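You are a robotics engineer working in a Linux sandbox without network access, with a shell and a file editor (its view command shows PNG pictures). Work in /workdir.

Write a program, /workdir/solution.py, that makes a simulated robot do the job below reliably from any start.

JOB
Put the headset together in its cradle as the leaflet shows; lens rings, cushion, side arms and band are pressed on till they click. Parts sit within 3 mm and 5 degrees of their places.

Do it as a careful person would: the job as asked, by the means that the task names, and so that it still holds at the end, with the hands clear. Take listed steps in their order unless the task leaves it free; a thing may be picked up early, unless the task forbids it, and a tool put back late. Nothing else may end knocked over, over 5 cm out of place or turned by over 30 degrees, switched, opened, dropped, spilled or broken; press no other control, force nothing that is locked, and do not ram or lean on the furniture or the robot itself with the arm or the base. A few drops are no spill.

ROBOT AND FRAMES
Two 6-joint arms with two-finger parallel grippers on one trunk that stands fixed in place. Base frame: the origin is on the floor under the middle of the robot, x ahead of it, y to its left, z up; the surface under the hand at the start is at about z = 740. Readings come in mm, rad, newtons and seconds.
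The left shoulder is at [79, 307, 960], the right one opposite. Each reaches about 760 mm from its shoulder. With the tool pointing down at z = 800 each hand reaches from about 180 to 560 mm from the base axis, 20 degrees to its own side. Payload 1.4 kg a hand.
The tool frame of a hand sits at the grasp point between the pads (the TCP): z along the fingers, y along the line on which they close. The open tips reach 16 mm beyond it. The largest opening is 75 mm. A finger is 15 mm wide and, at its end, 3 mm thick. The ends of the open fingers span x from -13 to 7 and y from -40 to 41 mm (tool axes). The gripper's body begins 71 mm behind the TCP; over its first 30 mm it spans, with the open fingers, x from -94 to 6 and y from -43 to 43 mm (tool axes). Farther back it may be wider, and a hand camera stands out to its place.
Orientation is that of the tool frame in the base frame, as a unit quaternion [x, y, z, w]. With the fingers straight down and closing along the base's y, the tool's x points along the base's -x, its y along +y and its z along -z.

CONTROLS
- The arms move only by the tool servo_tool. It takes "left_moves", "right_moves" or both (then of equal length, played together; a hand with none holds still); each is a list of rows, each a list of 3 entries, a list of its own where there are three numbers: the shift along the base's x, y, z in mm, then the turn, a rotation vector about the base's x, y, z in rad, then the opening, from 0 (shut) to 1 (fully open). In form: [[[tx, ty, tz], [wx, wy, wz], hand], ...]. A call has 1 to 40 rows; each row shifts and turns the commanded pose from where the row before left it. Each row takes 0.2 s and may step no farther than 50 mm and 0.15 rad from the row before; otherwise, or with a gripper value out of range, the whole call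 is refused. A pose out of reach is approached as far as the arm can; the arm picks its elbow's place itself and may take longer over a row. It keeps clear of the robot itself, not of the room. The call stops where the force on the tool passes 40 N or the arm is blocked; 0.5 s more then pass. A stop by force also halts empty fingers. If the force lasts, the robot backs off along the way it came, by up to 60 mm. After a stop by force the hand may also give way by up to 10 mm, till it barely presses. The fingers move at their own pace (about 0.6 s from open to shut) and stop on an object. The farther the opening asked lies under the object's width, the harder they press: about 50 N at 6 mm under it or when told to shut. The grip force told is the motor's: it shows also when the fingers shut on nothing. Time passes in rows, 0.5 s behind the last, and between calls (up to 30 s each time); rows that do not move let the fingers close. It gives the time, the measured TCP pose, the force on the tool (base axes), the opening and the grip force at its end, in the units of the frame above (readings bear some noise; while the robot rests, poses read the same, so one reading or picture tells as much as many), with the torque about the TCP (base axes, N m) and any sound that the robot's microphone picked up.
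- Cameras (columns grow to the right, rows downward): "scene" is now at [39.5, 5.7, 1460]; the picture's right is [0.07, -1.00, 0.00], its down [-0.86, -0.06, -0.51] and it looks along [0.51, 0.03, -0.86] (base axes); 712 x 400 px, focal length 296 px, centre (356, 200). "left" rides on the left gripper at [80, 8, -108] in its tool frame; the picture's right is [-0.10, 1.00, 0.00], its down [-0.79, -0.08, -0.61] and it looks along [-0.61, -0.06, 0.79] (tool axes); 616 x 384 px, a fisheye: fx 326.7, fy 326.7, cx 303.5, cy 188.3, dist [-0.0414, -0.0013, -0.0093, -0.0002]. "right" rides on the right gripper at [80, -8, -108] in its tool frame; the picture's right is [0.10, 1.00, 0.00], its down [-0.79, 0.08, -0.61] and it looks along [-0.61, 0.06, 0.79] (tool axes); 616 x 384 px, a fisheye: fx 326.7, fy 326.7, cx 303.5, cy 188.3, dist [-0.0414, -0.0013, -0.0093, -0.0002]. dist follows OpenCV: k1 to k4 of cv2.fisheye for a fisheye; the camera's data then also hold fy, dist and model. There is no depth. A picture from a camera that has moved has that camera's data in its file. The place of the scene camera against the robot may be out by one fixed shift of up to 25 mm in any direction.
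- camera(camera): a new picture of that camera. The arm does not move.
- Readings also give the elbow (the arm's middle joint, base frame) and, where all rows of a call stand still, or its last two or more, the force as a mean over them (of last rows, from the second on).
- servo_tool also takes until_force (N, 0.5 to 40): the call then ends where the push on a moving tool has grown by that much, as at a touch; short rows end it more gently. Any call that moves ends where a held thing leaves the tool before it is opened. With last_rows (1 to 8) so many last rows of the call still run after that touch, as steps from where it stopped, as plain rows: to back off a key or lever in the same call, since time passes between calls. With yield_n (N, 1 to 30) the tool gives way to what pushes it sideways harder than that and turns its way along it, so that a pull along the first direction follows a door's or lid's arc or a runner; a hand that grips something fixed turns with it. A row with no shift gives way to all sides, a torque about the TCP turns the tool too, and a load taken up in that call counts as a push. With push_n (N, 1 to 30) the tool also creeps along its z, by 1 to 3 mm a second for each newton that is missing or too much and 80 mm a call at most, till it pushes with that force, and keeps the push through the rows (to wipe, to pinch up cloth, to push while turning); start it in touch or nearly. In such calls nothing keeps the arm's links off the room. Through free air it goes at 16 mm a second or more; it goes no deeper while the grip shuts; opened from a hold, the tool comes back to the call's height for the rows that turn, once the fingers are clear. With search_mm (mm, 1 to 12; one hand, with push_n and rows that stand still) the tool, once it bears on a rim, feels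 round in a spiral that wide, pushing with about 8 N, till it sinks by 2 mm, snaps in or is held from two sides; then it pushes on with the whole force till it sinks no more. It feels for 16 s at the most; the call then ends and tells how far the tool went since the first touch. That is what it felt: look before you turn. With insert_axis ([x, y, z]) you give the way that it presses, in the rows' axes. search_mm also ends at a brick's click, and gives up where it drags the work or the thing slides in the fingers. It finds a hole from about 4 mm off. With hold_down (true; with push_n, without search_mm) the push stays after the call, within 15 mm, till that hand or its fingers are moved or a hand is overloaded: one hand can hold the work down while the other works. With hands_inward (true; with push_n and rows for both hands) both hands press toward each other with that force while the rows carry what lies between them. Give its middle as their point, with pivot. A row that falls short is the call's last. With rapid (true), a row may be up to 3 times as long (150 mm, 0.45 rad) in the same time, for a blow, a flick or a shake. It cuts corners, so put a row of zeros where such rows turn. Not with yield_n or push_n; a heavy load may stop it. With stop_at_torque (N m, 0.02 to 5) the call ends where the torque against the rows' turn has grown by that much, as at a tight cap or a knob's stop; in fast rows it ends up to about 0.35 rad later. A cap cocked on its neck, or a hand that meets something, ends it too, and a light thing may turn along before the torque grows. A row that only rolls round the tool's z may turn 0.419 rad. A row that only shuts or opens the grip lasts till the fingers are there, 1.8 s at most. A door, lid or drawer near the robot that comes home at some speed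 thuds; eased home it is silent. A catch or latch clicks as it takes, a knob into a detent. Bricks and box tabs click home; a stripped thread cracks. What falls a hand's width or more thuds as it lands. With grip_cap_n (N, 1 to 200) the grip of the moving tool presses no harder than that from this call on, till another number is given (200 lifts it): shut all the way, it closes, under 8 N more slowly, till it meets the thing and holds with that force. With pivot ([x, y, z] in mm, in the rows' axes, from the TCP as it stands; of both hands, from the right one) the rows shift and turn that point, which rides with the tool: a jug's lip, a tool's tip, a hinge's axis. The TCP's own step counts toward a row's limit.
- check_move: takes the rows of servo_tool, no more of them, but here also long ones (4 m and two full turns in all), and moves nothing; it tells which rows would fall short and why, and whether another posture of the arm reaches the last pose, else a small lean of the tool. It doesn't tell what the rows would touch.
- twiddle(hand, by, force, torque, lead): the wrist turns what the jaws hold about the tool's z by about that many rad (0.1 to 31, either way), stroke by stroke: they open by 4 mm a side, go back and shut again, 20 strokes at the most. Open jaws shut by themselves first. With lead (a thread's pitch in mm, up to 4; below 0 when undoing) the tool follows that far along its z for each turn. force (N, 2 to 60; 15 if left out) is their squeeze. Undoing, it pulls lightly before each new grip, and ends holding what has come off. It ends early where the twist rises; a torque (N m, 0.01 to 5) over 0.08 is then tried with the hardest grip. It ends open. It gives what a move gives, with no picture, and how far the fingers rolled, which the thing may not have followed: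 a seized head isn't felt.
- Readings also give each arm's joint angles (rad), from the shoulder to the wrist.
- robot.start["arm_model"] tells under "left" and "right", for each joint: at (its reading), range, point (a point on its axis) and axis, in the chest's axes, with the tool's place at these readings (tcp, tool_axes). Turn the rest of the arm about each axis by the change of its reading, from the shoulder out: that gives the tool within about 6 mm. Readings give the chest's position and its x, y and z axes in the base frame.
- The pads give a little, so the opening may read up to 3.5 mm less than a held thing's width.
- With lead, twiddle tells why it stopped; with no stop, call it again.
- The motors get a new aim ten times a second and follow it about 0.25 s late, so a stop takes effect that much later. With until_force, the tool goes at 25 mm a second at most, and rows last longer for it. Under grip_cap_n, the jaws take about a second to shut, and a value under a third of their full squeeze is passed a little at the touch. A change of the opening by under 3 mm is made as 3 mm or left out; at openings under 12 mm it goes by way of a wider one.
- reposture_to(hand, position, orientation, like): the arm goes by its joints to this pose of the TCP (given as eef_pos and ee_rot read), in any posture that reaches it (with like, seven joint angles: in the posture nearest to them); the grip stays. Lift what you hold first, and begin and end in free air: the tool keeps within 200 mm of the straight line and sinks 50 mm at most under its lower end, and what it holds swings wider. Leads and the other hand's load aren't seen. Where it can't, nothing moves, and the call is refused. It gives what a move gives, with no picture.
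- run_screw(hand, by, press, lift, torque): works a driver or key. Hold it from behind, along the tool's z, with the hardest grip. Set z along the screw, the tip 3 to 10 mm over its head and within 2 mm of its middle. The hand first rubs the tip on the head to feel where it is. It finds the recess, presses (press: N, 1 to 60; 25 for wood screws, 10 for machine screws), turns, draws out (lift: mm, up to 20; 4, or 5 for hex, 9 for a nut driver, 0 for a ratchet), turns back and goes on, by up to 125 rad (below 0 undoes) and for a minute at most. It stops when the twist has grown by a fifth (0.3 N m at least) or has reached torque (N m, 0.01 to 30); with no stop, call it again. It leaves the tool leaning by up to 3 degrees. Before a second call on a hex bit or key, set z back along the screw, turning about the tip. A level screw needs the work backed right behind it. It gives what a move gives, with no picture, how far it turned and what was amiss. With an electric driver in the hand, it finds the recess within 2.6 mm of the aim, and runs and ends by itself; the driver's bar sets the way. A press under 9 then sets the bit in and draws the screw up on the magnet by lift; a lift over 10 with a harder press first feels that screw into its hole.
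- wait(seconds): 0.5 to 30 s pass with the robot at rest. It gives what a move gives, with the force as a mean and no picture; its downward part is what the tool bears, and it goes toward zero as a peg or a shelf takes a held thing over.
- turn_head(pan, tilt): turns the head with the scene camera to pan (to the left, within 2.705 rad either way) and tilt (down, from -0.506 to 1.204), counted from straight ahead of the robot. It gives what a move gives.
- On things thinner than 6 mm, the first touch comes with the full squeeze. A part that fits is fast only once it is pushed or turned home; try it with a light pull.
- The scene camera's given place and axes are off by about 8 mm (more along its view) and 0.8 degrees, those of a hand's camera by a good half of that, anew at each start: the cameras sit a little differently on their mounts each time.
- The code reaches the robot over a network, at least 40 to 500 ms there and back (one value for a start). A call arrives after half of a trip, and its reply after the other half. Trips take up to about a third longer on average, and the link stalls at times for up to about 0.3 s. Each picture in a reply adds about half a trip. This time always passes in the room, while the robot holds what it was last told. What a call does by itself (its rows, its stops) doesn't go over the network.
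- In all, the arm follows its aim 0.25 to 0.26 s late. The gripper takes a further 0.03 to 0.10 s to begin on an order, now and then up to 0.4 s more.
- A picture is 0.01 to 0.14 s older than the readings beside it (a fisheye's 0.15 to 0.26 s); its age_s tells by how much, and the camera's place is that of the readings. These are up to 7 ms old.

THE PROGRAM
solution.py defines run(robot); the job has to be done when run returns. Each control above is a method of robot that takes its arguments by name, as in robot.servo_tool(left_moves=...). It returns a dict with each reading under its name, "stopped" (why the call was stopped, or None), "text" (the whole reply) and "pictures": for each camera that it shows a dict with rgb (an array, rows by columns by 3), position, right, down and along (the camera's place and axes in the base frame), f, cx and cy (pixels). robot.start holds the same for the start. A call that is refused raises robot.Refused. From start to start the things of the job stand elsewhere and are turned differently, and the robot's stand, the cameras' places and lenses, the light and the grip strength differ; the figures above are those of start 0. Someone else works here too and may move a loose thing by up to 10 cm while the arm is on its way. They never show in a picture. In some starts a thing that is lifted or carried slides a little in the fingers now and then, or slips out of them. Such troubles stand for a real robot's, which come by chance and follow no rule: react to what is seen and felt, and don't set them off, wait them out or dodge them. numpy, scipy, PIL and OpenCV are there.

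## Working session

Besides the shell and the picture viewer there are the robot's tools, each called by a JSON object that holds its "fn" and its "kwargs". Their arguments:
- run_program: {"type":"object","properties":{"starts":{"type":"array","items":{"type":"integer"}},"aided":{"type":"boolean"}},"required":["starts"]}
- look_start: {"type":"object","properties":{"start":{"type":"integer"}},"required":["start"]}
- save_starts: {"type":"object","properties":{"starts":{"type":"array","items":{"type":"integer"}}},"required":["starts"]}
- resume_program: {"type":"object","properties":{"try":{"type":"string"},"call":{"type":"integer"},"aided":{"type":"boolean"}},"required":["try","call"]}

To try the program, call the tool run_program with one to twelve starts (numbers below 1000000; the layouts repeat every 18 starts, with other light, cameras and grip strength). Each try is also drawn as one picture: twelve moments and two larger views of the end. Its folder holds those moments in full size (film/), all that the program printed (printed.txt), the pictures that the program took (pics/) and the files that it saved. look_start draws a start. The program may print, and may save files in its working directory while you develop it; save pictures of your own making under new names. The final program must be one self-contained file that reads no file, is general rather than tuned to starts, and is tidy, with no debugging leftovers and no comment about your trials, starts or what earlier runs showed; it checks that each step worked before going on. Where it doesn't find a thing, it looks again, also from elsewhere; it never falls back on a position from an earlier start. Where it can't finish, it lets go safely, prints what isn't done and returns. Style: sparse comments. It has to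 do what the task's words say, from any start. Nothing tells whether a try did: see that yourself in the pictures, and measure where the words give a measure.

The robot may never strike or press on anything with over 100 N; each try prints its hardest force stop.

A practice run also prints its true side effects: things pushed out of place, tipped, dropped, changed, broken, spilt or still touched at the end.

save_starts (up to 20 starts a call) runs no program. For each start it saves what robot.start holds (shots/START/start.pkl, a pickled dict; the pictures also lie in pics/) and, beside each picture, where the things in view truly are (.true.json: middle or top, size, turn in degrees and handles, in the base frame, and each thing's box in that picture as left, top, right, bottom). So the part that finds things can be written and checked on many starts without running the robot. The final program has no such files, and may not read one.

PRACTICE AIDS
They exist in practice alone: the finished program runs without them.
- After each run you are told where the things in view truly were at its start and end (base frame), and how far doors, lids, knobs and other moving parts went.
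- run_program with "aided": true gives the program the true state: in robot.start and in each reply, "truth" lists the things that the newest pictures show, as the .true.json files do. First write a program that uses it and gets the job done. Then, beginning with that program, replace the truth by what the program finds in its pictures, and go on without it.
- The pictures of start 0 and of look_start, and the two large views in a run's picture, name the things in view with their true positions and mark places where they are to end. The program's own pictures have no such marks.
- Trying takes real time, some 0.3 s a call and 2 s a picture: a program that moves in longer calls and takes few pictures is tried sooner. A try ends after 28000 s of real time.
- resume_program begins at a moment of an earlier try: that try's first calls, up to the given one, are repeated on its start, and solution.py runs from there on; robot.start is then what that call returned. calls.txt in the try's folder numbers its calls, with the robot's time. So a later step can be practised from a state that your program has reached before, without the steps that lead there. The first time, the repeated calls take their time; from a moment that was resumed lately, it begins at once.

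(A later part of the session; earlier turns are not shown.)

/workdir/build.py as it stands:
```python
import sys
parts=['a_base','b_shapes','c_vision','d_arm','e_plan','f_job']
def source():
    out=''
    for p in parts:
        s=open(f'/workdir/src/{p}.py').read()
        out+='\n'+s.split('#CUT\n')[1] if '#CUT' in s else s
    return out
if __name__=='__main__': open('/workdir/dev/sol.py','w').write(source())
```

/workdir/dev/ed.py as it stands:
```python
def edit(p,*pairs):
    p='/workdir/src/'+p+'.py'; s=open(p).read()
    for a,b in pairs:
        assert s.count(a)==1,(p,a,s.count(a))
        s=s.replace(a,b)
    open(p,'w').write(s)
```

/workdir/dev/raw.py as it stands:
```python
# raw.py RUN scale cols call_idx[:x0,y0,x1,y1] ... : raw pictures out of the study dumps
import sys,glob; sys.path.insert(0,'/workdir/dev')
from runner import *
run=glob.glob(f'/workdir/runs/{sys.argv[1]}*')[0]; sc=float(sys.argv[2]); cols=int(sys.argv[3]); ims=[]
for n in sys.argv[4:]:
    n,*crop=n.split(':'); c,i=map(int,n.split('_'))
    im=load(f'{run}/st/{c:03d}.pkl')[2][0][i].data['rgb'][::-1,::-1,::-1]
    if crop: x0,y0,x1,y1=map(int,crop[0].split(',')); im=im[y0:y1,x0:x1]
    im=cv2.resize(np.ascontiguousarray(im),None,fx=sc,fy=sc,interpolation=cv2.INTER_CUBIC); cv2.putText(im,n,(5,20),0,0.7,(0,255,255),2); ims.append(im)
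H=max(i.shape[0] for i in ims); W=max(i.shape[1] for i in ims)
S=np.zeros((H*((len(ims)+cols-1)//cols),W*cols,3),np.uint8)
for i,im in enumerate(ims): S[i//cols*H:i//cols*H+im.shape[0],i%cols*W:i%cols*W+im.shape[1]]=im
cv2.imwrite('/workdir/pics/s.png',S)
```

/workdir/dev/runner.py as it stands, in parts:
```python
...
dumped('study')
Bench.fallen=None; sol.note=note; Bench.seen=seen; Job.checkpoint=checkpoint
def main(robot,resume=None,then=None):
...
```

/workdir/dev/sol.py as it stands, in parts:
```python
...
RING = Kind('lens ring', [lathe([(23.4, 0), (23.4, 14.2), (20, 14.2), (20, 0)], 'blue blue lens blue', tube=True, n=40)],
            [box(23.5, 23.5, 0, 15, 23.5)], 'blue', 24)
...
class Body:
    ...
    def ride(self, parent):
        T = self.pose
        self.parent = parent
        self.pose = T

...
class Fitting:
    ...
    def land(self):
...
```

{"fn": "run_program", "kwargs": {"starts": [55,56,57,58,59,60,61,62,63,64,65,66]}}

```text
start 55: the program ran to its end; ended at 539 s after 238 calls; force stops 0; side effects: none; picture: runs/028_start55/film.png
truly, at the start (base frame, mm): spacer frame middle [351.0, -53.0, 746.0], turned -92.0 degrees; lens ring middle [621.0, -135.0, 747.0], turned -32.0 degrees; side arm middle [460.0, -229.0, 807.0], turned 12.0 degrees; lens ring middle [355.0, -296.0, 747.0], turned -76.0 degrees; side arm middle [504.0, -219.0, 807.0], turned 12.0 degrees; face cushion middle [455.0, 264.0, 754.0], turned -122.0 degrees; battery band middle [437.0, -428.0, 798.0], turned 29.0 degrees; slotted block middle [482.0, -224.0, 752.0], turned 12.0 degrees; band rest middle [523.0, -415.0, 751.0], turned 8.0 degrees; headset visor middle [500.0, -30.0, 783.0], turned -90.0 degrees
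truly, at the end (base frame, mm): spacer frame middle [499.0, -31.0, 800.0], turned -90.0 degrees; lens ring middle [509.0, 1.0, 802.0], turned -34.0 degrees; side arm middle [499.0, -125.0, 832.0], turned 91.0 degrees; lens ring middle [509.0, -63.0, 802.0], turned -99.0 degrees; side arm middle [499.0, 63.0, 832.0], turned 89.0 degrees; face cushion middle [499.0, -31.0, 820.0], turned -90.0 degrees; battery band middle [499.0, -31.0, 919.0], turned 90.0 degrees
the lens ring is no longer where it was
The headset is together.

start 56: the program ran to its end; ended at 591 s after 253 calls; force stops 0; side effects: none; picture: runs/028_start56/film.png
truly, at the start (base frame, mm): spacer frame middle [568.0, 189.0, 746.0], turned -175.0 degrees; lens ring middle [360.0, 39.0, 747.0], turned 110.0 degrees; side arm middle [358.0, -235.0, 807.0], turned 23.0 degrees; lens ring middle [561.0, -260.0, 747.0], turned -85.0 degrees; side arm middle [400.0, -217.0, 807.0], turned 23.0 degrees; face cushion middle [572.0, 365.0, 754.0], turned -1.0 degrees; battery band middle [511.0, -438.0, 794.0], turned 88.0 degrees; slotted block middle [379.0, -226.0, 752.0], turned 23.0 degrees; band rest middle [540.0, -377.0, 751.0], turned 20.0 degrees; headset visor middle [500.0, 20.0, 783.0], turned -90.0 degrees
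truly, at the end (base frame, mm): spacer frame middle [499.0, 19.0, 800.0], turned -90.0 degrees; lens ring middle [509.0, 51.0, 802.0], turned 89.0 degrees; side arm middle [499.0, 113.0, 832.0], turned 90.0 degrees; lens ring middle [509.0, -13.0, 802.0], turned -56.0 degrees; side arm middle [499.0, -75.0, 832.0], turned 90.0 degrees; face cushion middle [499.0, 19.0, 820.0], turned -90.0 degrees; battery band middle [499.0, 19.0, 919.0], turned -90.0 degrees
the lens ring is no longer where it was
The headset is together.

start 57: the program ran to its end; ended at 769 s after 278 calls; force stops 0; side effects: none; picture: runs/028_start57/film.png
truly, at the start (base frame, mm): spacer frame middle [377.0, 256.0, 746.0], turned 10.0 degrees; lens ring middle [360.0, 43.0, 747.0], turned -122.0 degrees; side arm middle [482.0, -81.0, 807.0], turned 1.0 degrees; lens ring middle [353.0, -172.0, 747.0], turned 175.0 degrees; side arm middle [527.0, -80.0, 807.0], turned 1.0 degrees; face cushion middle [398.0, 457.0, 754.0], turned 59.0 degrees; battery band middle [596.0, -338.0, 794.0], turned 83.0 degrees; headset visor middle [500.0, 70.0, 783.0], turned -90.0 degrees; slotted block middle [505.0, -81.0, 752.0], turned 1.0 degrees; band rest middle [512.0, -286.0, 751.0], turned -1.0 degrees; leaflet middle [726.0, 204.0, 873.0], turned -98.0 degrees
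truly, at the end (base frame, mm): spacer frame middle [499.0, 69.0, 800.0], turned -90.0 degrees; lens ring middle [510.0, 101.0, 802.0], turned -135.0 degrees; side arm middle [500.0, 163.0, 832.0], turned -90.0 degrees; lens ring middle [509.0, 37.0, 802.0], turned -176.0 degrees; side arm middle [499.0, -25.0, 832.0], turned -90.0 degrees; face cushion middle [499.0, 69.0, 820.0], turned -91.0 degrees; battery band middle [499.0, 69.0, 919.0], turned 89.0 degrees
the spacer is no longer where it was
the cushion did not click
The headset is together.

start 58: the program ran to its end; ended at 711 s after 273 calls; force stops 0; side effects: none; picture: runs/028_start58/film.png
truly, at the start (base frame, mm): spacer frame middle [383.0, 305.0, 746.0], turned -161.0 degrees; lens ring middle [384.0, 25.0, 747.0], turned 126.0 degrees; side arm middle [470.0, -130.0, 807.0], turned -40.0 degrees; lens ring middle [643.0, -197.0, 747.0], turned 0.0 degrees; side arm middle [505.0, -158.0, 807.0], turned -40.0 degrees; face cushion middle [517.0, 444.0, 754.0], turned 1.0 degrees; battery band middle [602.0, -368.0, 798.0], turned 173.0 degrees; slotted block middle [487.0, -144.0, 752.0], turned -40.0 degrees; band rest middle [570.0, -348.0, 751.0], turned 17.0 degrees; headset visor middle [500.0, 70.0, 783.0], turned -90.0 degrees
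truly, at the end (base frame, mm): spacer frame middle [499.0, 69.0, 800.0], turned -90.0 degrees; lens ring middle [509.0, 101.0, 802.0], turned 98.0 degrees; side arm middle [499.0, 163.0, 832.0], turned -92.0 degrees; lens ring middle [509.0, 37.0, 802.0], turned 39.0 degrees; side arm middle [499.0, -25.0, 832.0], turned -89.0 degrees; face cushion middle [499.0, 69.0, 820.0], turned -90.0 degrees; battery band middle [499.0, 69.0, 919.0], turned -90.0 degrees
the cushion slipped out of the fingers
The headset is together.

start 59: the program ran to its end; ended at 560 s after 242 calls; force stops 0; side effects: none; picture: runs/028_start59/film.png
truly, at the start (base frame, mm): spacer frame middle [357.0, 230.0, 746.0], turned -83.0 degrees; lens ring middle [403.0, -11.0, 747.0], turned 5.0 degrees; side arm middle [462.0, -159.0, 807.0], turned -1.0 degrees; lens ring middle [518.0, -25.0, 747.0], turned 179.0 degrees; side arm middle [507.0, -159.0, 807.0], turned -1.0 degrees; face cushion middle [396.0, 526.0, 754.0], turned 90.0 degrees; battery band middle [433.0, -320.0, 798.0], turned -148.0 degrees; headset visor middle [500.0, 120.0, 783.0], turned -90.0 degrees; slotted block middle [485.0, -159.0, 752.0], turned -1.0 degrees; band rest middle [461.0, -265.0, 751.0], turned 10.0 degrees
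truly, at the end (base frame, mm): spacer frame middle [499.0, 119.0, 800.0], turned -90.0 degrees; lens ring middle [509.0, 151.0, 802.0], turned -57.0 degrees; side arm middle [500.0, 213.0, 832.0], turned -90.0 degrees; lens ring middle [509.0, 87.0, 802.0], turned 178.0 degrees; side arm middle [499.0, 25.0, 832.0], turned -90.0 degrees; face cushion middle [499.0, 119.0, 820.0], turned -90.0 degrees; battery band middle [499.0, 119.0, 919.0], turned -90.0 degrees
The headset is together.

start 60: the program ran to its end; ended at 605 s after 262 calls; force stops 0; side effects: none; picture: runs/028_start60/film.png
truly, at the start (base frame, mm): spacer frame middle [474.0, 222.0, 746.0], turned -4.0 degrees; lens ring middle [303.0, -174.0, 747.0], turned 89.0 degrees; side arm middle [474.0, -168.0, 807.0], turned 31.0 degrees; lens ring middle [399.0, 57.0, 747.0], turned 131.0 degrees; side arm middle [513.0, -145.0, 807.0], turned 31.0 degrees; face cushion middle [398.0, 390.0, 754.0], turned -111.0 degrees; battery band middle [459.0, -422.0, 798.0], turned -29.0 degrees; band rest middle [392.0, -365.0, 751.0], turned 2.0 degrees; headset visor middle [500.0, 20.0, 783.0], turned -90.0 degrees; slotted block middle [494.0, -156.0, 752.0], turned 31.0 degrees
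truly, at the end (base frame, mm): spacer frame middle [499.0, 19.0, 800.0], turned -91.0 degrees; lens ring middle [509.0, -13.0, 802.0], turned 45.0 degrees; side arm middle [500.0, 113.0, 832.0], turned 88.0 degrees; lens ring middle [510.0, 51.0, 802.0], turned 67.0 degrees; side arm middle [499.0, -75.0, 832.0], turned 90.0 degrees; face cushion middle [500.0, 19.0, 820.0], turned -91.0 degrees; battery band middle [500.0, 19.0, 919.0], turned 89.0 degrees; band rest middle [392.0, -365.0, 751.0], turned 2.0 degrees
The headset is together.

start 61: the program ran to its end; ended at 612 s after 250 calls; force stops 0; side effects: none; picture: runs/028_start61/film.png
truly, at the start (base frame, mm): spacer frame middle [459.0, 309.0, 746.0], turned 1.0 degrees; lens ring middle [369.0, -2.0, 747.0], turned 7.0 degrees; side arm middle [576.0, -66.0, 807.0], turned 13.0 degrees; lens ring middle [502.0, -26.0, 747.0], turned -97.0 degrees; side arm middle [620.0, -56.0, 807.0], turned 13.0 degrees; face cushion middle [401.0, 487.0, 754.0], turned 8.0 degrees; battery band middle [382.0, -346.0, 798.0], turned -146.0 degrees; headset visor middle [500.0, 120.0, 783.0], turned -90.0 degrees; band rest middle [402.0, -290.0, 751.0], turned 8.0 degrees; slotted block middle [598.0, -61.0, 752.0], turned 13.0 degrees; leaflet middle [703.0, 239.0, 873.0], turned -95.0 degrees
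truly, at the end (base frame, mm): spacer frame middle [500.0, 119.0, 800.0], turned -89.0 degrees; lens ring middle [509.0, 151.0, 802.0], turned 10.0 degrees; side arm middle [498.0, 213.0, 832.0], turned -91.0 degrees; lens ring middle [510.0, 87.0, 802.0], turned -96.0 degrees; side arm middle [501.0, 25.0, 832.0], turned 90.0 degrees; face cushion middle [500.0, 119.0, 820.0], turned -89.0 degrees; battery band middle [500.0, 119.0, 919.0], turned -89.0 degrees
The headset is together.

start 62: the program ran to its end; ended at 999 s after 433 calls; force stops 0; side effects: none; picture: runs/028_start62/film.png
truly, at the start (base frame, mm): spacer frame middle [610.0, 219.0, 746.0], turned -2.0 degrees; lens ring middle [360.0, 84.0, 747.0], turned 128.0 degrees; side arm middle [397.0, -192.0, 807.0], turned -16.0 degrees; lens ring middle [404.0, 5.0, 747.0], turned -84.0 degrees; side arm middle [441.0, -205.0, 807.0], turned -16.0 degrees; face cushion middle [598.0, 448.0, 754.0], turned -5.0 degrees; battery band middle [508.0, -394.0, 798.0], turned -7.0 degrees; slotted block middle [419.0, -198.0, 752.0], turned -16.0 degrees; band rest middle [564.0, -393.0, 751.0], turned -20.0 degrees
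truly, at the end (base frame, mm): spacer frame middle [550.0, 19.0, 800.0], turned -91.0 degrees; lens ring middle [560.0, 51.0, 802.0], turned 66.0 degrees; side arm middle [551.0, 113.0, 832.0], turned 89.0 degrees; lens ring middle [559.0, -13.0, 802.0], turned -69.0 degrees; side arm middle [549.0, -75.0, 832.0], turned -89.0 degrees; face cushion middle [550.0, 19.0, 820.0], turned -91.0 degrees; battery band middle [550.0, 19.0, 919.0], turned 90.0 degrees
the lens ring rests on its lens, so it is upside down
the lens ring rests on its lens, so it is upside down
the cushion did not click
The headset is together.

start 63: the program ran to its end; ended at 586 s after 239 calls; force stops 0; side effects: none; picture: runs/028_start63/film.png
truly, at the start (base frame, mm): spacer frame middle [345.0, 161.0, 746.0], turned 166.0 degrees; lens ring middle [600.0, -138.0, 747.0], turned 68.0 degrees; side arm middle [562.0, -4.0, 807.0], turned 18.0 degrees; lens ring middle [481.0, -16.0, 747.0], turned -96.0 degrees; side arm middle [605.0, 9.0, 807.0], turned 18.0 degrees; face cushion middle [380.0, 583.0, 754.0], turned -76.0 degrees; battery band middle [442.0, -251.0, 798.0], turned -15.0 degrees; headset visor middle [500.0, 170.0, 783.0], turned -90.0 degrees; band rest middle [508.0, -249.0, 751.0], turned -5.0 degrees; slotted block middle [584.0, 3.0, 752.0], turned 18.0 degrees; leaflet middle [681.0, 294.0, 873.0], turned -88.0 degrees
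truly, at the end (base frame, mm): spacer frame middle [500.0, 169.0, 800.0], turned -89.0 degrees; lens ring middle [510.0, 137.0, 802.0], turned 115.0 degrees; side arm middle [499.0, 263.0, 832.0], turned 90.0 degrees; lens ring middle [509.0, 201.0, 802.0], turned -140.0 degrees; side arm middle [501.0, 75.0, 832.0], turned 90.0 degrees; face cushion middle [500.0, 169.0, 820.0], turned -89.0 degrees; battery band middle [500.0, 169.0, 919.0], turned 91.0 degrees
The headset is together.

start 64: the program ran to its end; ended at 569 s after 256 calls; force stops 0; side effects: none; picture: runs/028_start64/film.png
truly, at the start (base frame, mm): spacer frame middle [380.0, 255.0, 746.0], turned -104.0 degrees; lens ring middle [405.0, -109.0, 747.0], turned 50.0 degrees; side arm middle [481.0, -164.0, 807.0], turned -1.0 degrees; lens ring middle [497.0, -52.0, 747.0], turned 125.0 degrees; side arm middle [526.0, -164.0, 807.0], turned -1.0 degrees; face cushion middle [563.0, 450.0, 754.0], turned 89.0 degrees; battery band middle [459.0, -285.0, 798.0], turned 39.0 degrees; slotted block middle [504.0, -164.0, 752.0], turned -1.0 degrees; band rest middle [541.0, -256.0, 751.0], turned 6.0 degrees; headset visor middle [550.0, 120.0, 783.0], turned -90.0 degrees
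truly, at the end (base frame, mm): spacer frame middle [550.0, 119.0, 800.0], turned -91.0 degrees; lens ring middle [560.0, 151.0, 802.0], turned 47.0 degrees; side arm middle [551.0, 213.0, 832.0], turned 90.0 degrees; lens ring middle [559.0, 87.0, 802.0], turned 123.0 degrees; side arm middle [549.0, 25.0, 832.0], turned 88.0 degrees; face cushion middle [550.0, 119.0, 820.0], turned -91.0 degrees; battery band middle [550.0, 119.0, 919.0], turned 89.0 degrees
The headset is together.

start 65: the program ran to its end; ended at 716 s after 291 calls; force stops 0; side effects: none; picture: runs/028_start65/film.png
truly, at the start (base frame, mm): spacer frame middle [359.0, 318.0, 746.0], turned -119.0 degrees; lens ring middle [334.0, -116.0, 747.0], turned -20.0 degrees; side arm middle [476.0, -5.0, 807.0], turned -28.0 degrees; lens ring middle [360.0, 102.0, 747.0], turned 158.0 degrees; side arm middle [516.0, -27.0, 807.0], turned -28.0 degrees; face cushion middle [559.0, 422.0, 754.0], turned 12.0 degrees; battery band middle [505.0, -285.0, 798.0], turned 81.0 degrees; headset visor middle [500.0, 170.0, 783.0], turned -90.0 degrees; slotted block middle [496.0, -16.0, 752.0], turned -28.0 degrees; band rest middle [561.0, -235.0, 751.0], turned -29.0 degrees
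truly, at the end (base frame, mm): spacer frame middle [499.0, 169.0, 800.0], turned -90.0 degrees; lens ring middle [510.0, 201.0, 802.0], turned -23.0 degrees; side arm middle [500.0, 263.0, 832.0], turned -91.0 degrees; lens ring middle [509.0, 137.0, 802.0], turned -6.0 degrees; side arm middle [499.0, 75.0, 832.0], turned -90.0 degrees; face cushion middle [499.0, 169.0, 820.0], turned -91.0 degrees; battery band middle [499.0, 169.0, 919.0], turned 90.0 degrees
the spacer is no longer where it was
The headset is together.

start 66: the program ran to its end; ended at 586 s after 240 calls; force stops 0; side effects: none; picture: runs/028_start66/film.png
truly, at the start (base frame, mm): spacer frame middle [444.0, 273.0, 746.0], turned -177.0 degrees; lens ring middle [309.0, -36.0, 747.0], turned -104.0 degrees; side arm middle [363.0, -221.0, 807.0], turned 11.0 degrees; lens ring middle [492.0, -90.0, 747.0], turned 127.0 degrees; side arm middle [407.0, -212.0, 807.0], turned 11.0 degrees; face cushion middle [362.0, 450.0, 754.0], turned 175.0 degrees; battery band middle [589.0, -352.0, 794.0], turned -126.0 degrees; slotted block middle [385.0, -217.0, 752.0], turned 11.0 degrees; band rest middle [480.0, -305.0, 751.0], turned 0.0 degrees; headset visor middle [500.0, 70.0, 783.0], turned -90.0 degrees
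truly, at the end (base frame, mm): spacer frame middle [499.0, 69.0, 800.0], turned -90.0 degrees; lens ring middle [509.0, 101.0, 802.0], turned -90.0 degrees; side arm middle [499.0, 163.0, 832.0], turned 89.0 degrees; lens ring middle [509.0, 37.0, 802.0], turned 156.0 degrees; side arm middle [499.0, -25.0, 832.0], turned -90.0 degrees; face cushion middle [499.0, 69.0, 820.0], turned -90.0 degrees; battery band middle [499.0, 69.0, 919.0], turned -90.0 degrees
The headset is together.
```

```bash
cd /workdir; W=140 ./nv 028_start62 20 | grep -v "lean\|lookouts" | head -90
```

```text
[21] offsets [-0.2 0.3 -0.2 1 -2.7 0.8] [15.2 8.1 0.6]
[24] refound lens ring [-0.1 -0.8 -1.2]
[24] lens ring left 5.06 14 0 direct
[27] hunt None [[0.72, 555.53]] 35.47 35.35
[27] close 0.97
[30] width 45.70 46.80 [0 -0.4 -0.9 0 -0.2 0 ]
[33] watching [-267.1 -6 162.9]
[35] hunt lens ring [[0.67, 92.53], [0.76, 55.64]] 86.41 86.95
[35] hunt lens ring [[0.7, 91.94], [0.76, 55.64]] 86.95 86.51
[35] seen [3.3 -0.1 32.6 0 -1 0.4] 0.70/91 0.76/55 blur 0.51 [-0.3 0.1 0.1 -0.2 -0 0.1]
[38] seen [-1 -0.3 13.9 -0.3 0.1 0.2] 0.74/88 0.76/51 blur 0.43 [0.1 -0 0 0.1 -0 -0.2]
[42] before [0.3 -0.6 14.4 -0.2 -0.1 -0.1]
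[46] seen [0.9 -0.7 7.7 -0.1 -0.4 0.4] 0.84/85 0.94/49 blur 0.41 [0 0.1 -0 -0.3 0.2 -0.1]
[47] -- again
[50] seen [-0.9 -0.4 13.4 0.1 0.2 0.1] 0.77/88 0.81/50 blur 0.40 [-0.2 0 0.2 -0.1 -0.2 -0.1]
[50] before [-0.9 -0.4 13.4 0.1 0.2 0.1]
[54] seen [0.3 -0.9 7.4 -0.3 -0.2 0.2] 0.89/83 0.88/51 blur 0.40 [0.1 -0 -0.1 -0.2 0.2 -0.1]
[55] TROUBLE the lens ring rests on its lens, so it is upside down
[63] down [1.3 0.2 -1.2 -0.2 -0 0.2] [-2.6, 1.2, 5.8]
[68] refound lens ring [0.9 1.6 -1.2]
[68] lens ring left 17.53 35 0 [333.6 141.1 763.4]
[71] close 0.87
[77] width 45.20 46.80 [-0.2 -0.7 0.5 0.2 -0.1 -0.4]
[83] down [3.1 -1 1 0.2 -0.7 0.2] [-0.1, -0.4, 6.3]
[88] refound lens ring [-7.2 -12.5 -0.4]
[88] lens ring left 5.48 17 0 direct
[91] hunt lens ring [[0.59, 79.46]] 11.28 9.03
[91] close 0.58
[97] width 45.20 46.80 [0.7 1.2 1.5 0.1 -0.3 0.3]
[100] watching [9 -267.1 160 ]
[102] seen [-2.1 2.1 29.4 -0.5 0.7 0.5] 0.78/39 0.82/43 blur 0.71 [0.9 -0 -1.9 0.2 -0.2 -0.4]
[105] seen [0.6 3.1 14 0.3 0.5 0.3] 0.80/37 0.80/41 blur 0.57 [0.1 -0.1 -0 0.1 0.3 -0 ]
[106] before [0.7 0.1 14.3 0.1 0 0 ]
[110] seen [-0.4 -0.2 6.7 -0.1 -0.1 0.2] 0.90/40 0.91/46 blur 0.53 [-0 -0.1 0 0 0.2 -0 ]
[113] seen [-0.3 -0.1 6.7 -0.2 0.1 0.2] 0.87/40 0.93/44 blur 0.50 [0 0 0.1 -0.2 0.1 0 ]
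[116] seen [-0.2 -0.1 6.7 -0.3 0.4 0.2] 0.88/39 0.95/45 blur 0.49 [0.1 0.1 -0 -0.1 0.2 -0 ]
[119] seen [-0.3 -0.2 6.8 -0.9 0.4 -0.2] 0.87/39 0.89/48 blur 0.49 [-0 -0 0 0.1 0.1 0 ]
[120] TROUBLE the lens ring rests on its lens, so it is upside down
[127] down [3.1 -0.6 1.2 -0.5 -0.6 0.1] [-2.9, 0.7, 4.9]
[132] refound lens ring [0 -0.8 -1.8]
[132] lens ring left 17.56 35 0 [333.6 141.1 763.4]
[135] close 0.96
[139] width 45.20 46.80 [0.5 0.7 0.1 0.1 -0.1 -0.1]
[144] down [1.4 -1.6 2.2 -0.3 0.5 0.3] [-1.4, 0.1, 4.0]
[149] refound lens ring [-0.6 2.6 0.2]
[149] lens ring left 5.48 17 0 direct
[152] hunt lens ring [[0.7, 88.46]] 12.42 7.54
[152] close 0.70
[156] width 45.20 46.80 [1.2 0.8 -0.2 0.3 -0.1 -0 ]
[159] watching [-262 61.9 159.7]
[161] hunt lens ring [[0.71, 35.04], [0.96, 45.35]] 84.79 85.52
[161] seen [-0.3 0.6 26.3 0.3 0.9 0.3] 0.73/51 0.91/45 blur 0.56 [2.8 -0 0.9 0.2 0.3 -0.3]
[164] seen [-0.2 0.7 15.5 0.6 -0 -0.1] 0.79/44 0.93/48 blur 0.46 [0.1 0 0.1 -0.1 0.5 0.2]
[164] before [-0.2 0.7 15.5 0.6 -0 -0.1]
[168] seen [-0.1 -0 6.9 -0.6 0.2 0.4] 0.86/47 0.85/52 blur 0.45 [-0 -0 0 0 0.1 -0 ]
[171] seen [0.2 0.2 1.3 0.1 0.2 -0.1] 0.80/42 0.93/53 blur 0.45 [-0.1 0 0 -0 0.1 0 ]
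[172] heard snap
[173] opened [0.5 0.5 0.6 -0.3 0.3 0.5]
[177] refound lens ring [-0.4 2.4 -2.2]
[177] lens ring right 5.26 15 0 direct
[180] close 0.74
[183] width 45.50 46.80 [0.1 -0 -0.7 0 0 -0 ]
[186] watching [-144.4 251.7 115.7]
[188] hunt lens ring [[0.5, 78.29], [0.59, 41.57]] 84.67 85.31
[188] hunt lens ring [[0.6, 78.29], [0.59, 41.57]] 85.31 85.32
[188] hunt None [[0.59, 41.57]] 85.31 66.34
[188] seen [1.3 1.7 31.3 0.1 0.7 0.3] 0.60/78 0.59/41 blur 0.70 [0.6 0.2 0.2 -0.5 0.7 0.1]
[189] watching [-246.2 149.4 113 ]
[191] hunt lens ring [[0.54, 78.29], [0.39, 47.14]] 44.14 44.13
[191] hunt lens ring [[0.54, 78.29], [0.39, 47.14]] 44.14 43.98
[191] hunt None [[0.39, 47.14]] 44.14 44.15
[191] seen [1.7 1.5 31.3 0 0.6 0.3] 0.54/78 0.39/47 blur 0.76 [0.1 -0.1 -0 0.1 0.1 -0.1]
[192] watching [-197.7 209 116.9]
[194] hunt lens ring [[0.51, 80.29], [0.63, 47.71]] 86.84 86.88
[194] hunt lens ring [[0.51, 80.29], [0.63, 47.71]] 86.84 86.94
[194] hunt None [[0.63, 47.71]] 86.84 86.83
[194] seen [1.7 1.1 31.3 -0.1 0.6 0.1] 0.51/80 0.63/47 blur 0.55 [0.3 0 -0.4 0.2 0.1 0.2]
[197] hunt lens ring [[0.57, 80.56], [0.94, 46.96]] 87.34 87.59
[197] hunt lens ring [[0.57, 80.56], [0.94, 46.96]] 87.34 87.58
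[197] seen [-0.3 -0.6 14.7 0 0.2 -0.4] 0.57/80 0.94/46 blur 0.41 [0 0.2 0 0.2 -0.2 0.3]
[197] before [-0.3 -0.6 14.7 0 0.2 -0.4]
[201] hunt lens ring [[0.6, 79.71], [0.9, 52.71]] 84.80 84.77
[201] hunt lens ring [[0.6, 79.71], [0.9, 52.71]] 84.80 85.05
[201] seen [-0.5 0 1.7 0.2 -0.3 0.1] 0.60/79 0.90/52 blur 0.37 [0 -0 0 0 -0.2 -0.1]
[202] heard snap
[203] opened [-0.9 0.4 -0.4 0.3 0.2 -0.1]
[207] refound spacer [1.8 4.6 -0.1]
[207] hunt None [[0.33, 265.66]] 17.75 14.57
[207] spacer left 5.79 102 0 direct
[210] hunt spacer [[0.29, 377.88]] 14.11 28.62
```

```bash
cd /workdir && cat dev/sm.py | head -30; python3 dev/sm.py 028
```

```text
# sm.py RUNPREFIX : one line per step
import sys,glob,re
for d in sorted(glob.glob(f'/workdir/runs/{sys.argv[1]}*'),key=lambda d:int(re.findall(r'start(\d+)',d)[0])):
    out=[]
    for l in open(d+'/notes.txt'):
        m=re.match(r'\[(\d+)\] +(.*)',l)
        if not m: 
            if 'Error' in l: out.append(l.strip()[:80])
            continue
        n,t=m.groups()
        if k:=re.match(r'(lens|spac|cush|side|band)[a-z ]* (l|r)(?:eft|ight) (\S+) (\d+) (\S+) (direct)?',t): out.append(f"|{n} {k[1][:2]}{k[2].upper()}{k[4]}{'' if float(k[5])==0 else 'k'}{'' if k[6] else '~'}")
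        elif t.startswith('heard'): out.append(t[6:].replace('snap','s'))
        elif t.startswith('DROP'): out.append('DROP'+re.sub(r'\.\d*','',re.search(r'\[.*\]',t)[0]).replace('  ',' '))
        elif t.startswith('-- again'): out.append('a')
        elif t.startswith('TROUBLE'): out.append(f'<{n} {t[8:]}>')
        elif t.startswith('!!'): out.append('!'+('f' if 'force' in t else 'b' if 'blocked' in t else 'r' if 'reach' in t else 'd'))
        elif k:=re.match(r'refound .*\[(.*)\]',t):
            v=[float(x) for x in k[1].split()]
            if (v[0]**2+v[1]**2)**.5>22: out.append(f'moved{(v[0]**2+v[1]**2)**.5:.0f}')
        elif k:=re.match(r'seen .*\[(.*)\]$',t):
            v=[abs(float(x)) for x in k[1].split()]
            if max(v[:3])>7 or max(v[3:])>7: out.append(f'slid{max(v[:3]):.0f}mm/{max(v[3:]):.0f}d@{n}')
        elif t.startswith('end '): out.append(f'END{n}')
    print(d.split('start')[1]+':',' '.join(out))
55: |24 leR16 s |49 leR12 <52 the lens ring is no longer where it was> moved73 |54 leR6 s |78 spR26 |112 cuL3 s |140 siR61 s |173 siR22 s |205 baR26 s END238
56: |24 leL12 <27 the lens ring is no longer where it was> moved62 |29 leL6 s |62 leR13 s |89 spL26 |126 cuL1 s |156 siR22 s |190 siL25 s |221 baR26 s END253
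57: |28 leL14 s |56 leL12 s |80 spL1 <83 the spacer is no longer where it was> moved55 |85 spL98 |116 cuL0 <147 the cushion did not click> s |176 siR25 s |211 siL62 s |245 baR100 s END278
58: |24 leR15 s |53 leL12 s |84 spL25 |118 cuL1 !d <127 the cushion slipped out of the fingers> |141 cuL4 s |171 siR24 s |203 siL62 s |237 baR27 s END273
59: |24 leL11 s |50 leL13 s |81 spL0 |116 cuL0 s |144 siR23 s |178 siL62 s |206 baR27 s END242
60: |24 leR13 s |51 leL13 s |82 spL2 |116 cuL1 s |146 siR22 s |191 siL24 s |230 baR26 s END262
61: |24 leL11 s |55 leR16 s |81 spL1 |116 cuL0 s |144 siR63 s moved42 |181 siL63 s |217 baR27 s END250
62: |24 leL14 a <55 the lens ring rests on its lens, so it is upside down> |68 leL35~ |88 leL17 <120 the lens ring rests on its lens, so it is upside down> |132 leL35~ |149 leL17 s |177 leR15 s |207 spL102 |241 cuL5 <267 the cushion did not click> s |300 siR24 s |337 siL26 s |372 baR27 a a s END433
63: |24 leR17 s |51 leL14 s |82 spL24 |113 cuL0 s |142 siR64 s |176 siL23 s |206 baR28 s END239
64: |24 leL14 s |55 leL14 s |80 spL2 |114 cuL21~ |133 cuL1 s |161 siL25 s |194 siR63 s |224 baR28 s END256
65: |24 leL7 s |49 leL12 s |75 spL0 <78 the spacer is no longer where it was> moved54 |80 spL24 |111 cuL1 s |137 siR26 a s |185 siL60 a a s |239 baR22~ |256 baR28 s END291
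66: |24 leR15 s |52 leL12 s |77 spL26 |114 cuL25 s |143 siL25 s |179 siR23 s |209 baR27 s END240
```

```bash
cd /workdir && cat > /tmp/e.py <<'E'
import sys; sys.path.insert(0,'/workdir/dev')
from ed import edit
edit('f_job',("self.head_error, self.fallen = np.eye(4), None","self.head_error, self.fallen, self.ever_fallen = np.eye(4), None, set()"),
("""        part.ride(None)
        self.fallen, last,""","""        part.ride(None)
        self.ever_fallen.add(part)
        self.fallen, last,"""),
("""        for _ in range(6):
            self.land()
""","""        stalls = 0
        for _ in range(6):
            self.land()
"""),
("""            if part.kind is RING and beside < 1.5 and 5.5 < height < 7.5:
""","""            stalls += beside < 1.5 and 5.5 < height < 7.6
            if part.kind is RING and part in bench.ever_fallen and stalls > 1:
"""))
E
python3 /tmp/e.py; python3 build.py; sed -i 's/^Bench.fallen=None;/Bench.fallen=None; Bench.ever_fallen=set();/' dev/runner.py; W=110 ./nv 028_start56 215 | grep seen | head -5; python3 dev/raw.py 028_start56 1 2 $(ls runs/028_start56/st | tail -4 | head -2 | sed 's/.pkl//; s/^0*//' | awk '{print $1"_0 "$1"_1"}')
```

```text
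[215] seen [-1 0.1 1.7 -0.1 0.6 -0.9] 0.78/46 0.81/30 blur 1.02 [0 -0.3 0 0.2 0.1 -0 ]
[234] seen [-1.2 -2.5 49.1 0.6 0.3 -0.3] 0.83/79 0.78/206 blur 1.66 [-1.9 -1.8 0.4 0.7 -0.6 -0.8]
[239] seen [-1.6 -1.7 35.6 0.2 0.9 -0.1] 0.85/77 0.82/251 blur 1.42 [-0.1 0.1 0 -0 -0.1 0 ]
[244] seen [0.3 -0.4 19.9 -0 0.1 -0 ] 0.82/77 0.84/234 blur 1.68 [-0.1 0.1 0.1 -0 -0.1 0 ]
[248] seen [-0 -0.2 1 0 0.1 -0.1] 0.83/78 0.86/239 blur 1.93 [-0.1 0.1 0 -0 -0.1 0 ]
```

View /workdir/pics/s.png

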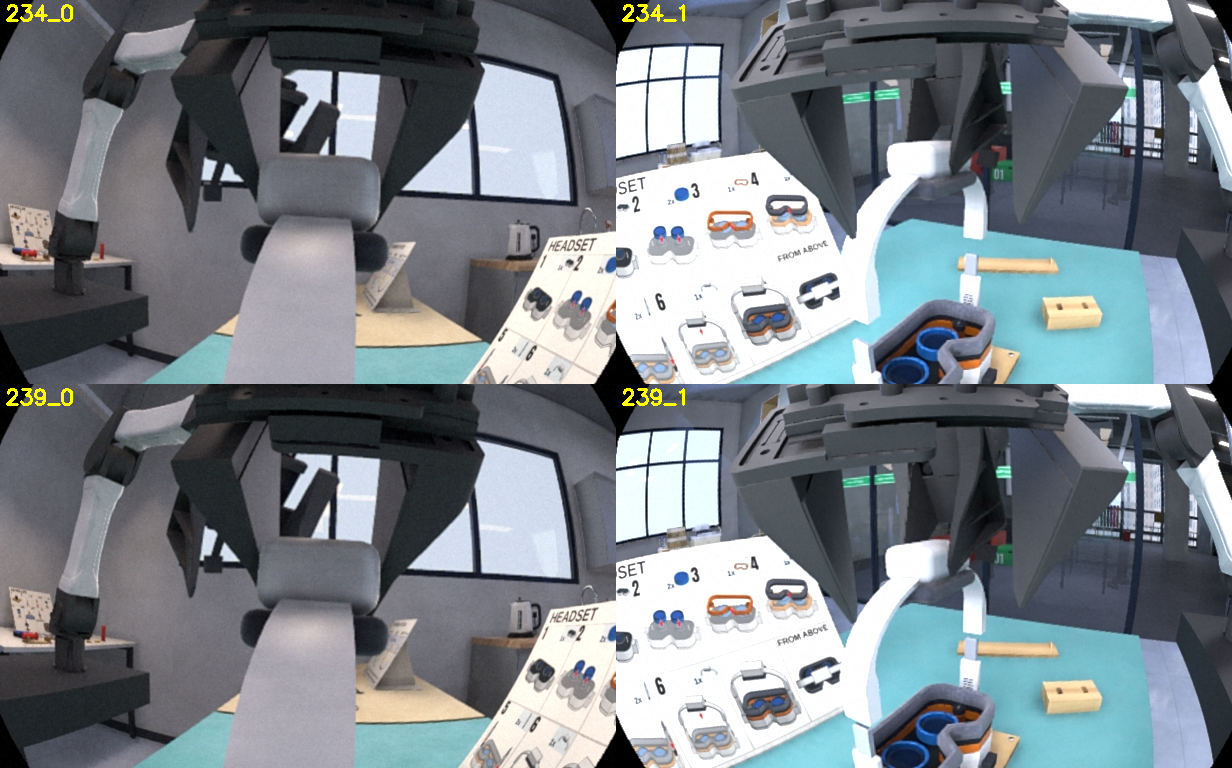

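```bash
cd /workdir && ls runs/028_start56/st | tr '\n' ' ' | tail -c 200; python3 dev/raw.py 028_start56 1 2 $(ls runs/028_start56/st | sed 's/.pkl//; s/^0*//' | awk '$1>176 && $1<187 {print $1"_0 "$1"_1"}' | tail -1)  $(ls runs/028_start56/st | sed 's/.pkl//; s/^0*//' | awk '$1>205 && $1<218 {print $1"_0 "$1"_1"}' | tail -1)
```

```text
118.pkl 123.pkl 126.pkl 129.pkl 138.pkl 142.pkl 150.pkl 156.pkl 159.pkl 168.pkl 172.pkl 180.pkl 184.pkl 190.pkl 193.pkl 202.pkl 205.pkl 211.pkl 215.pkl 221.pkl 224.pkl 234.pkl 239.pkl 244.pkl 248.pkl 
```

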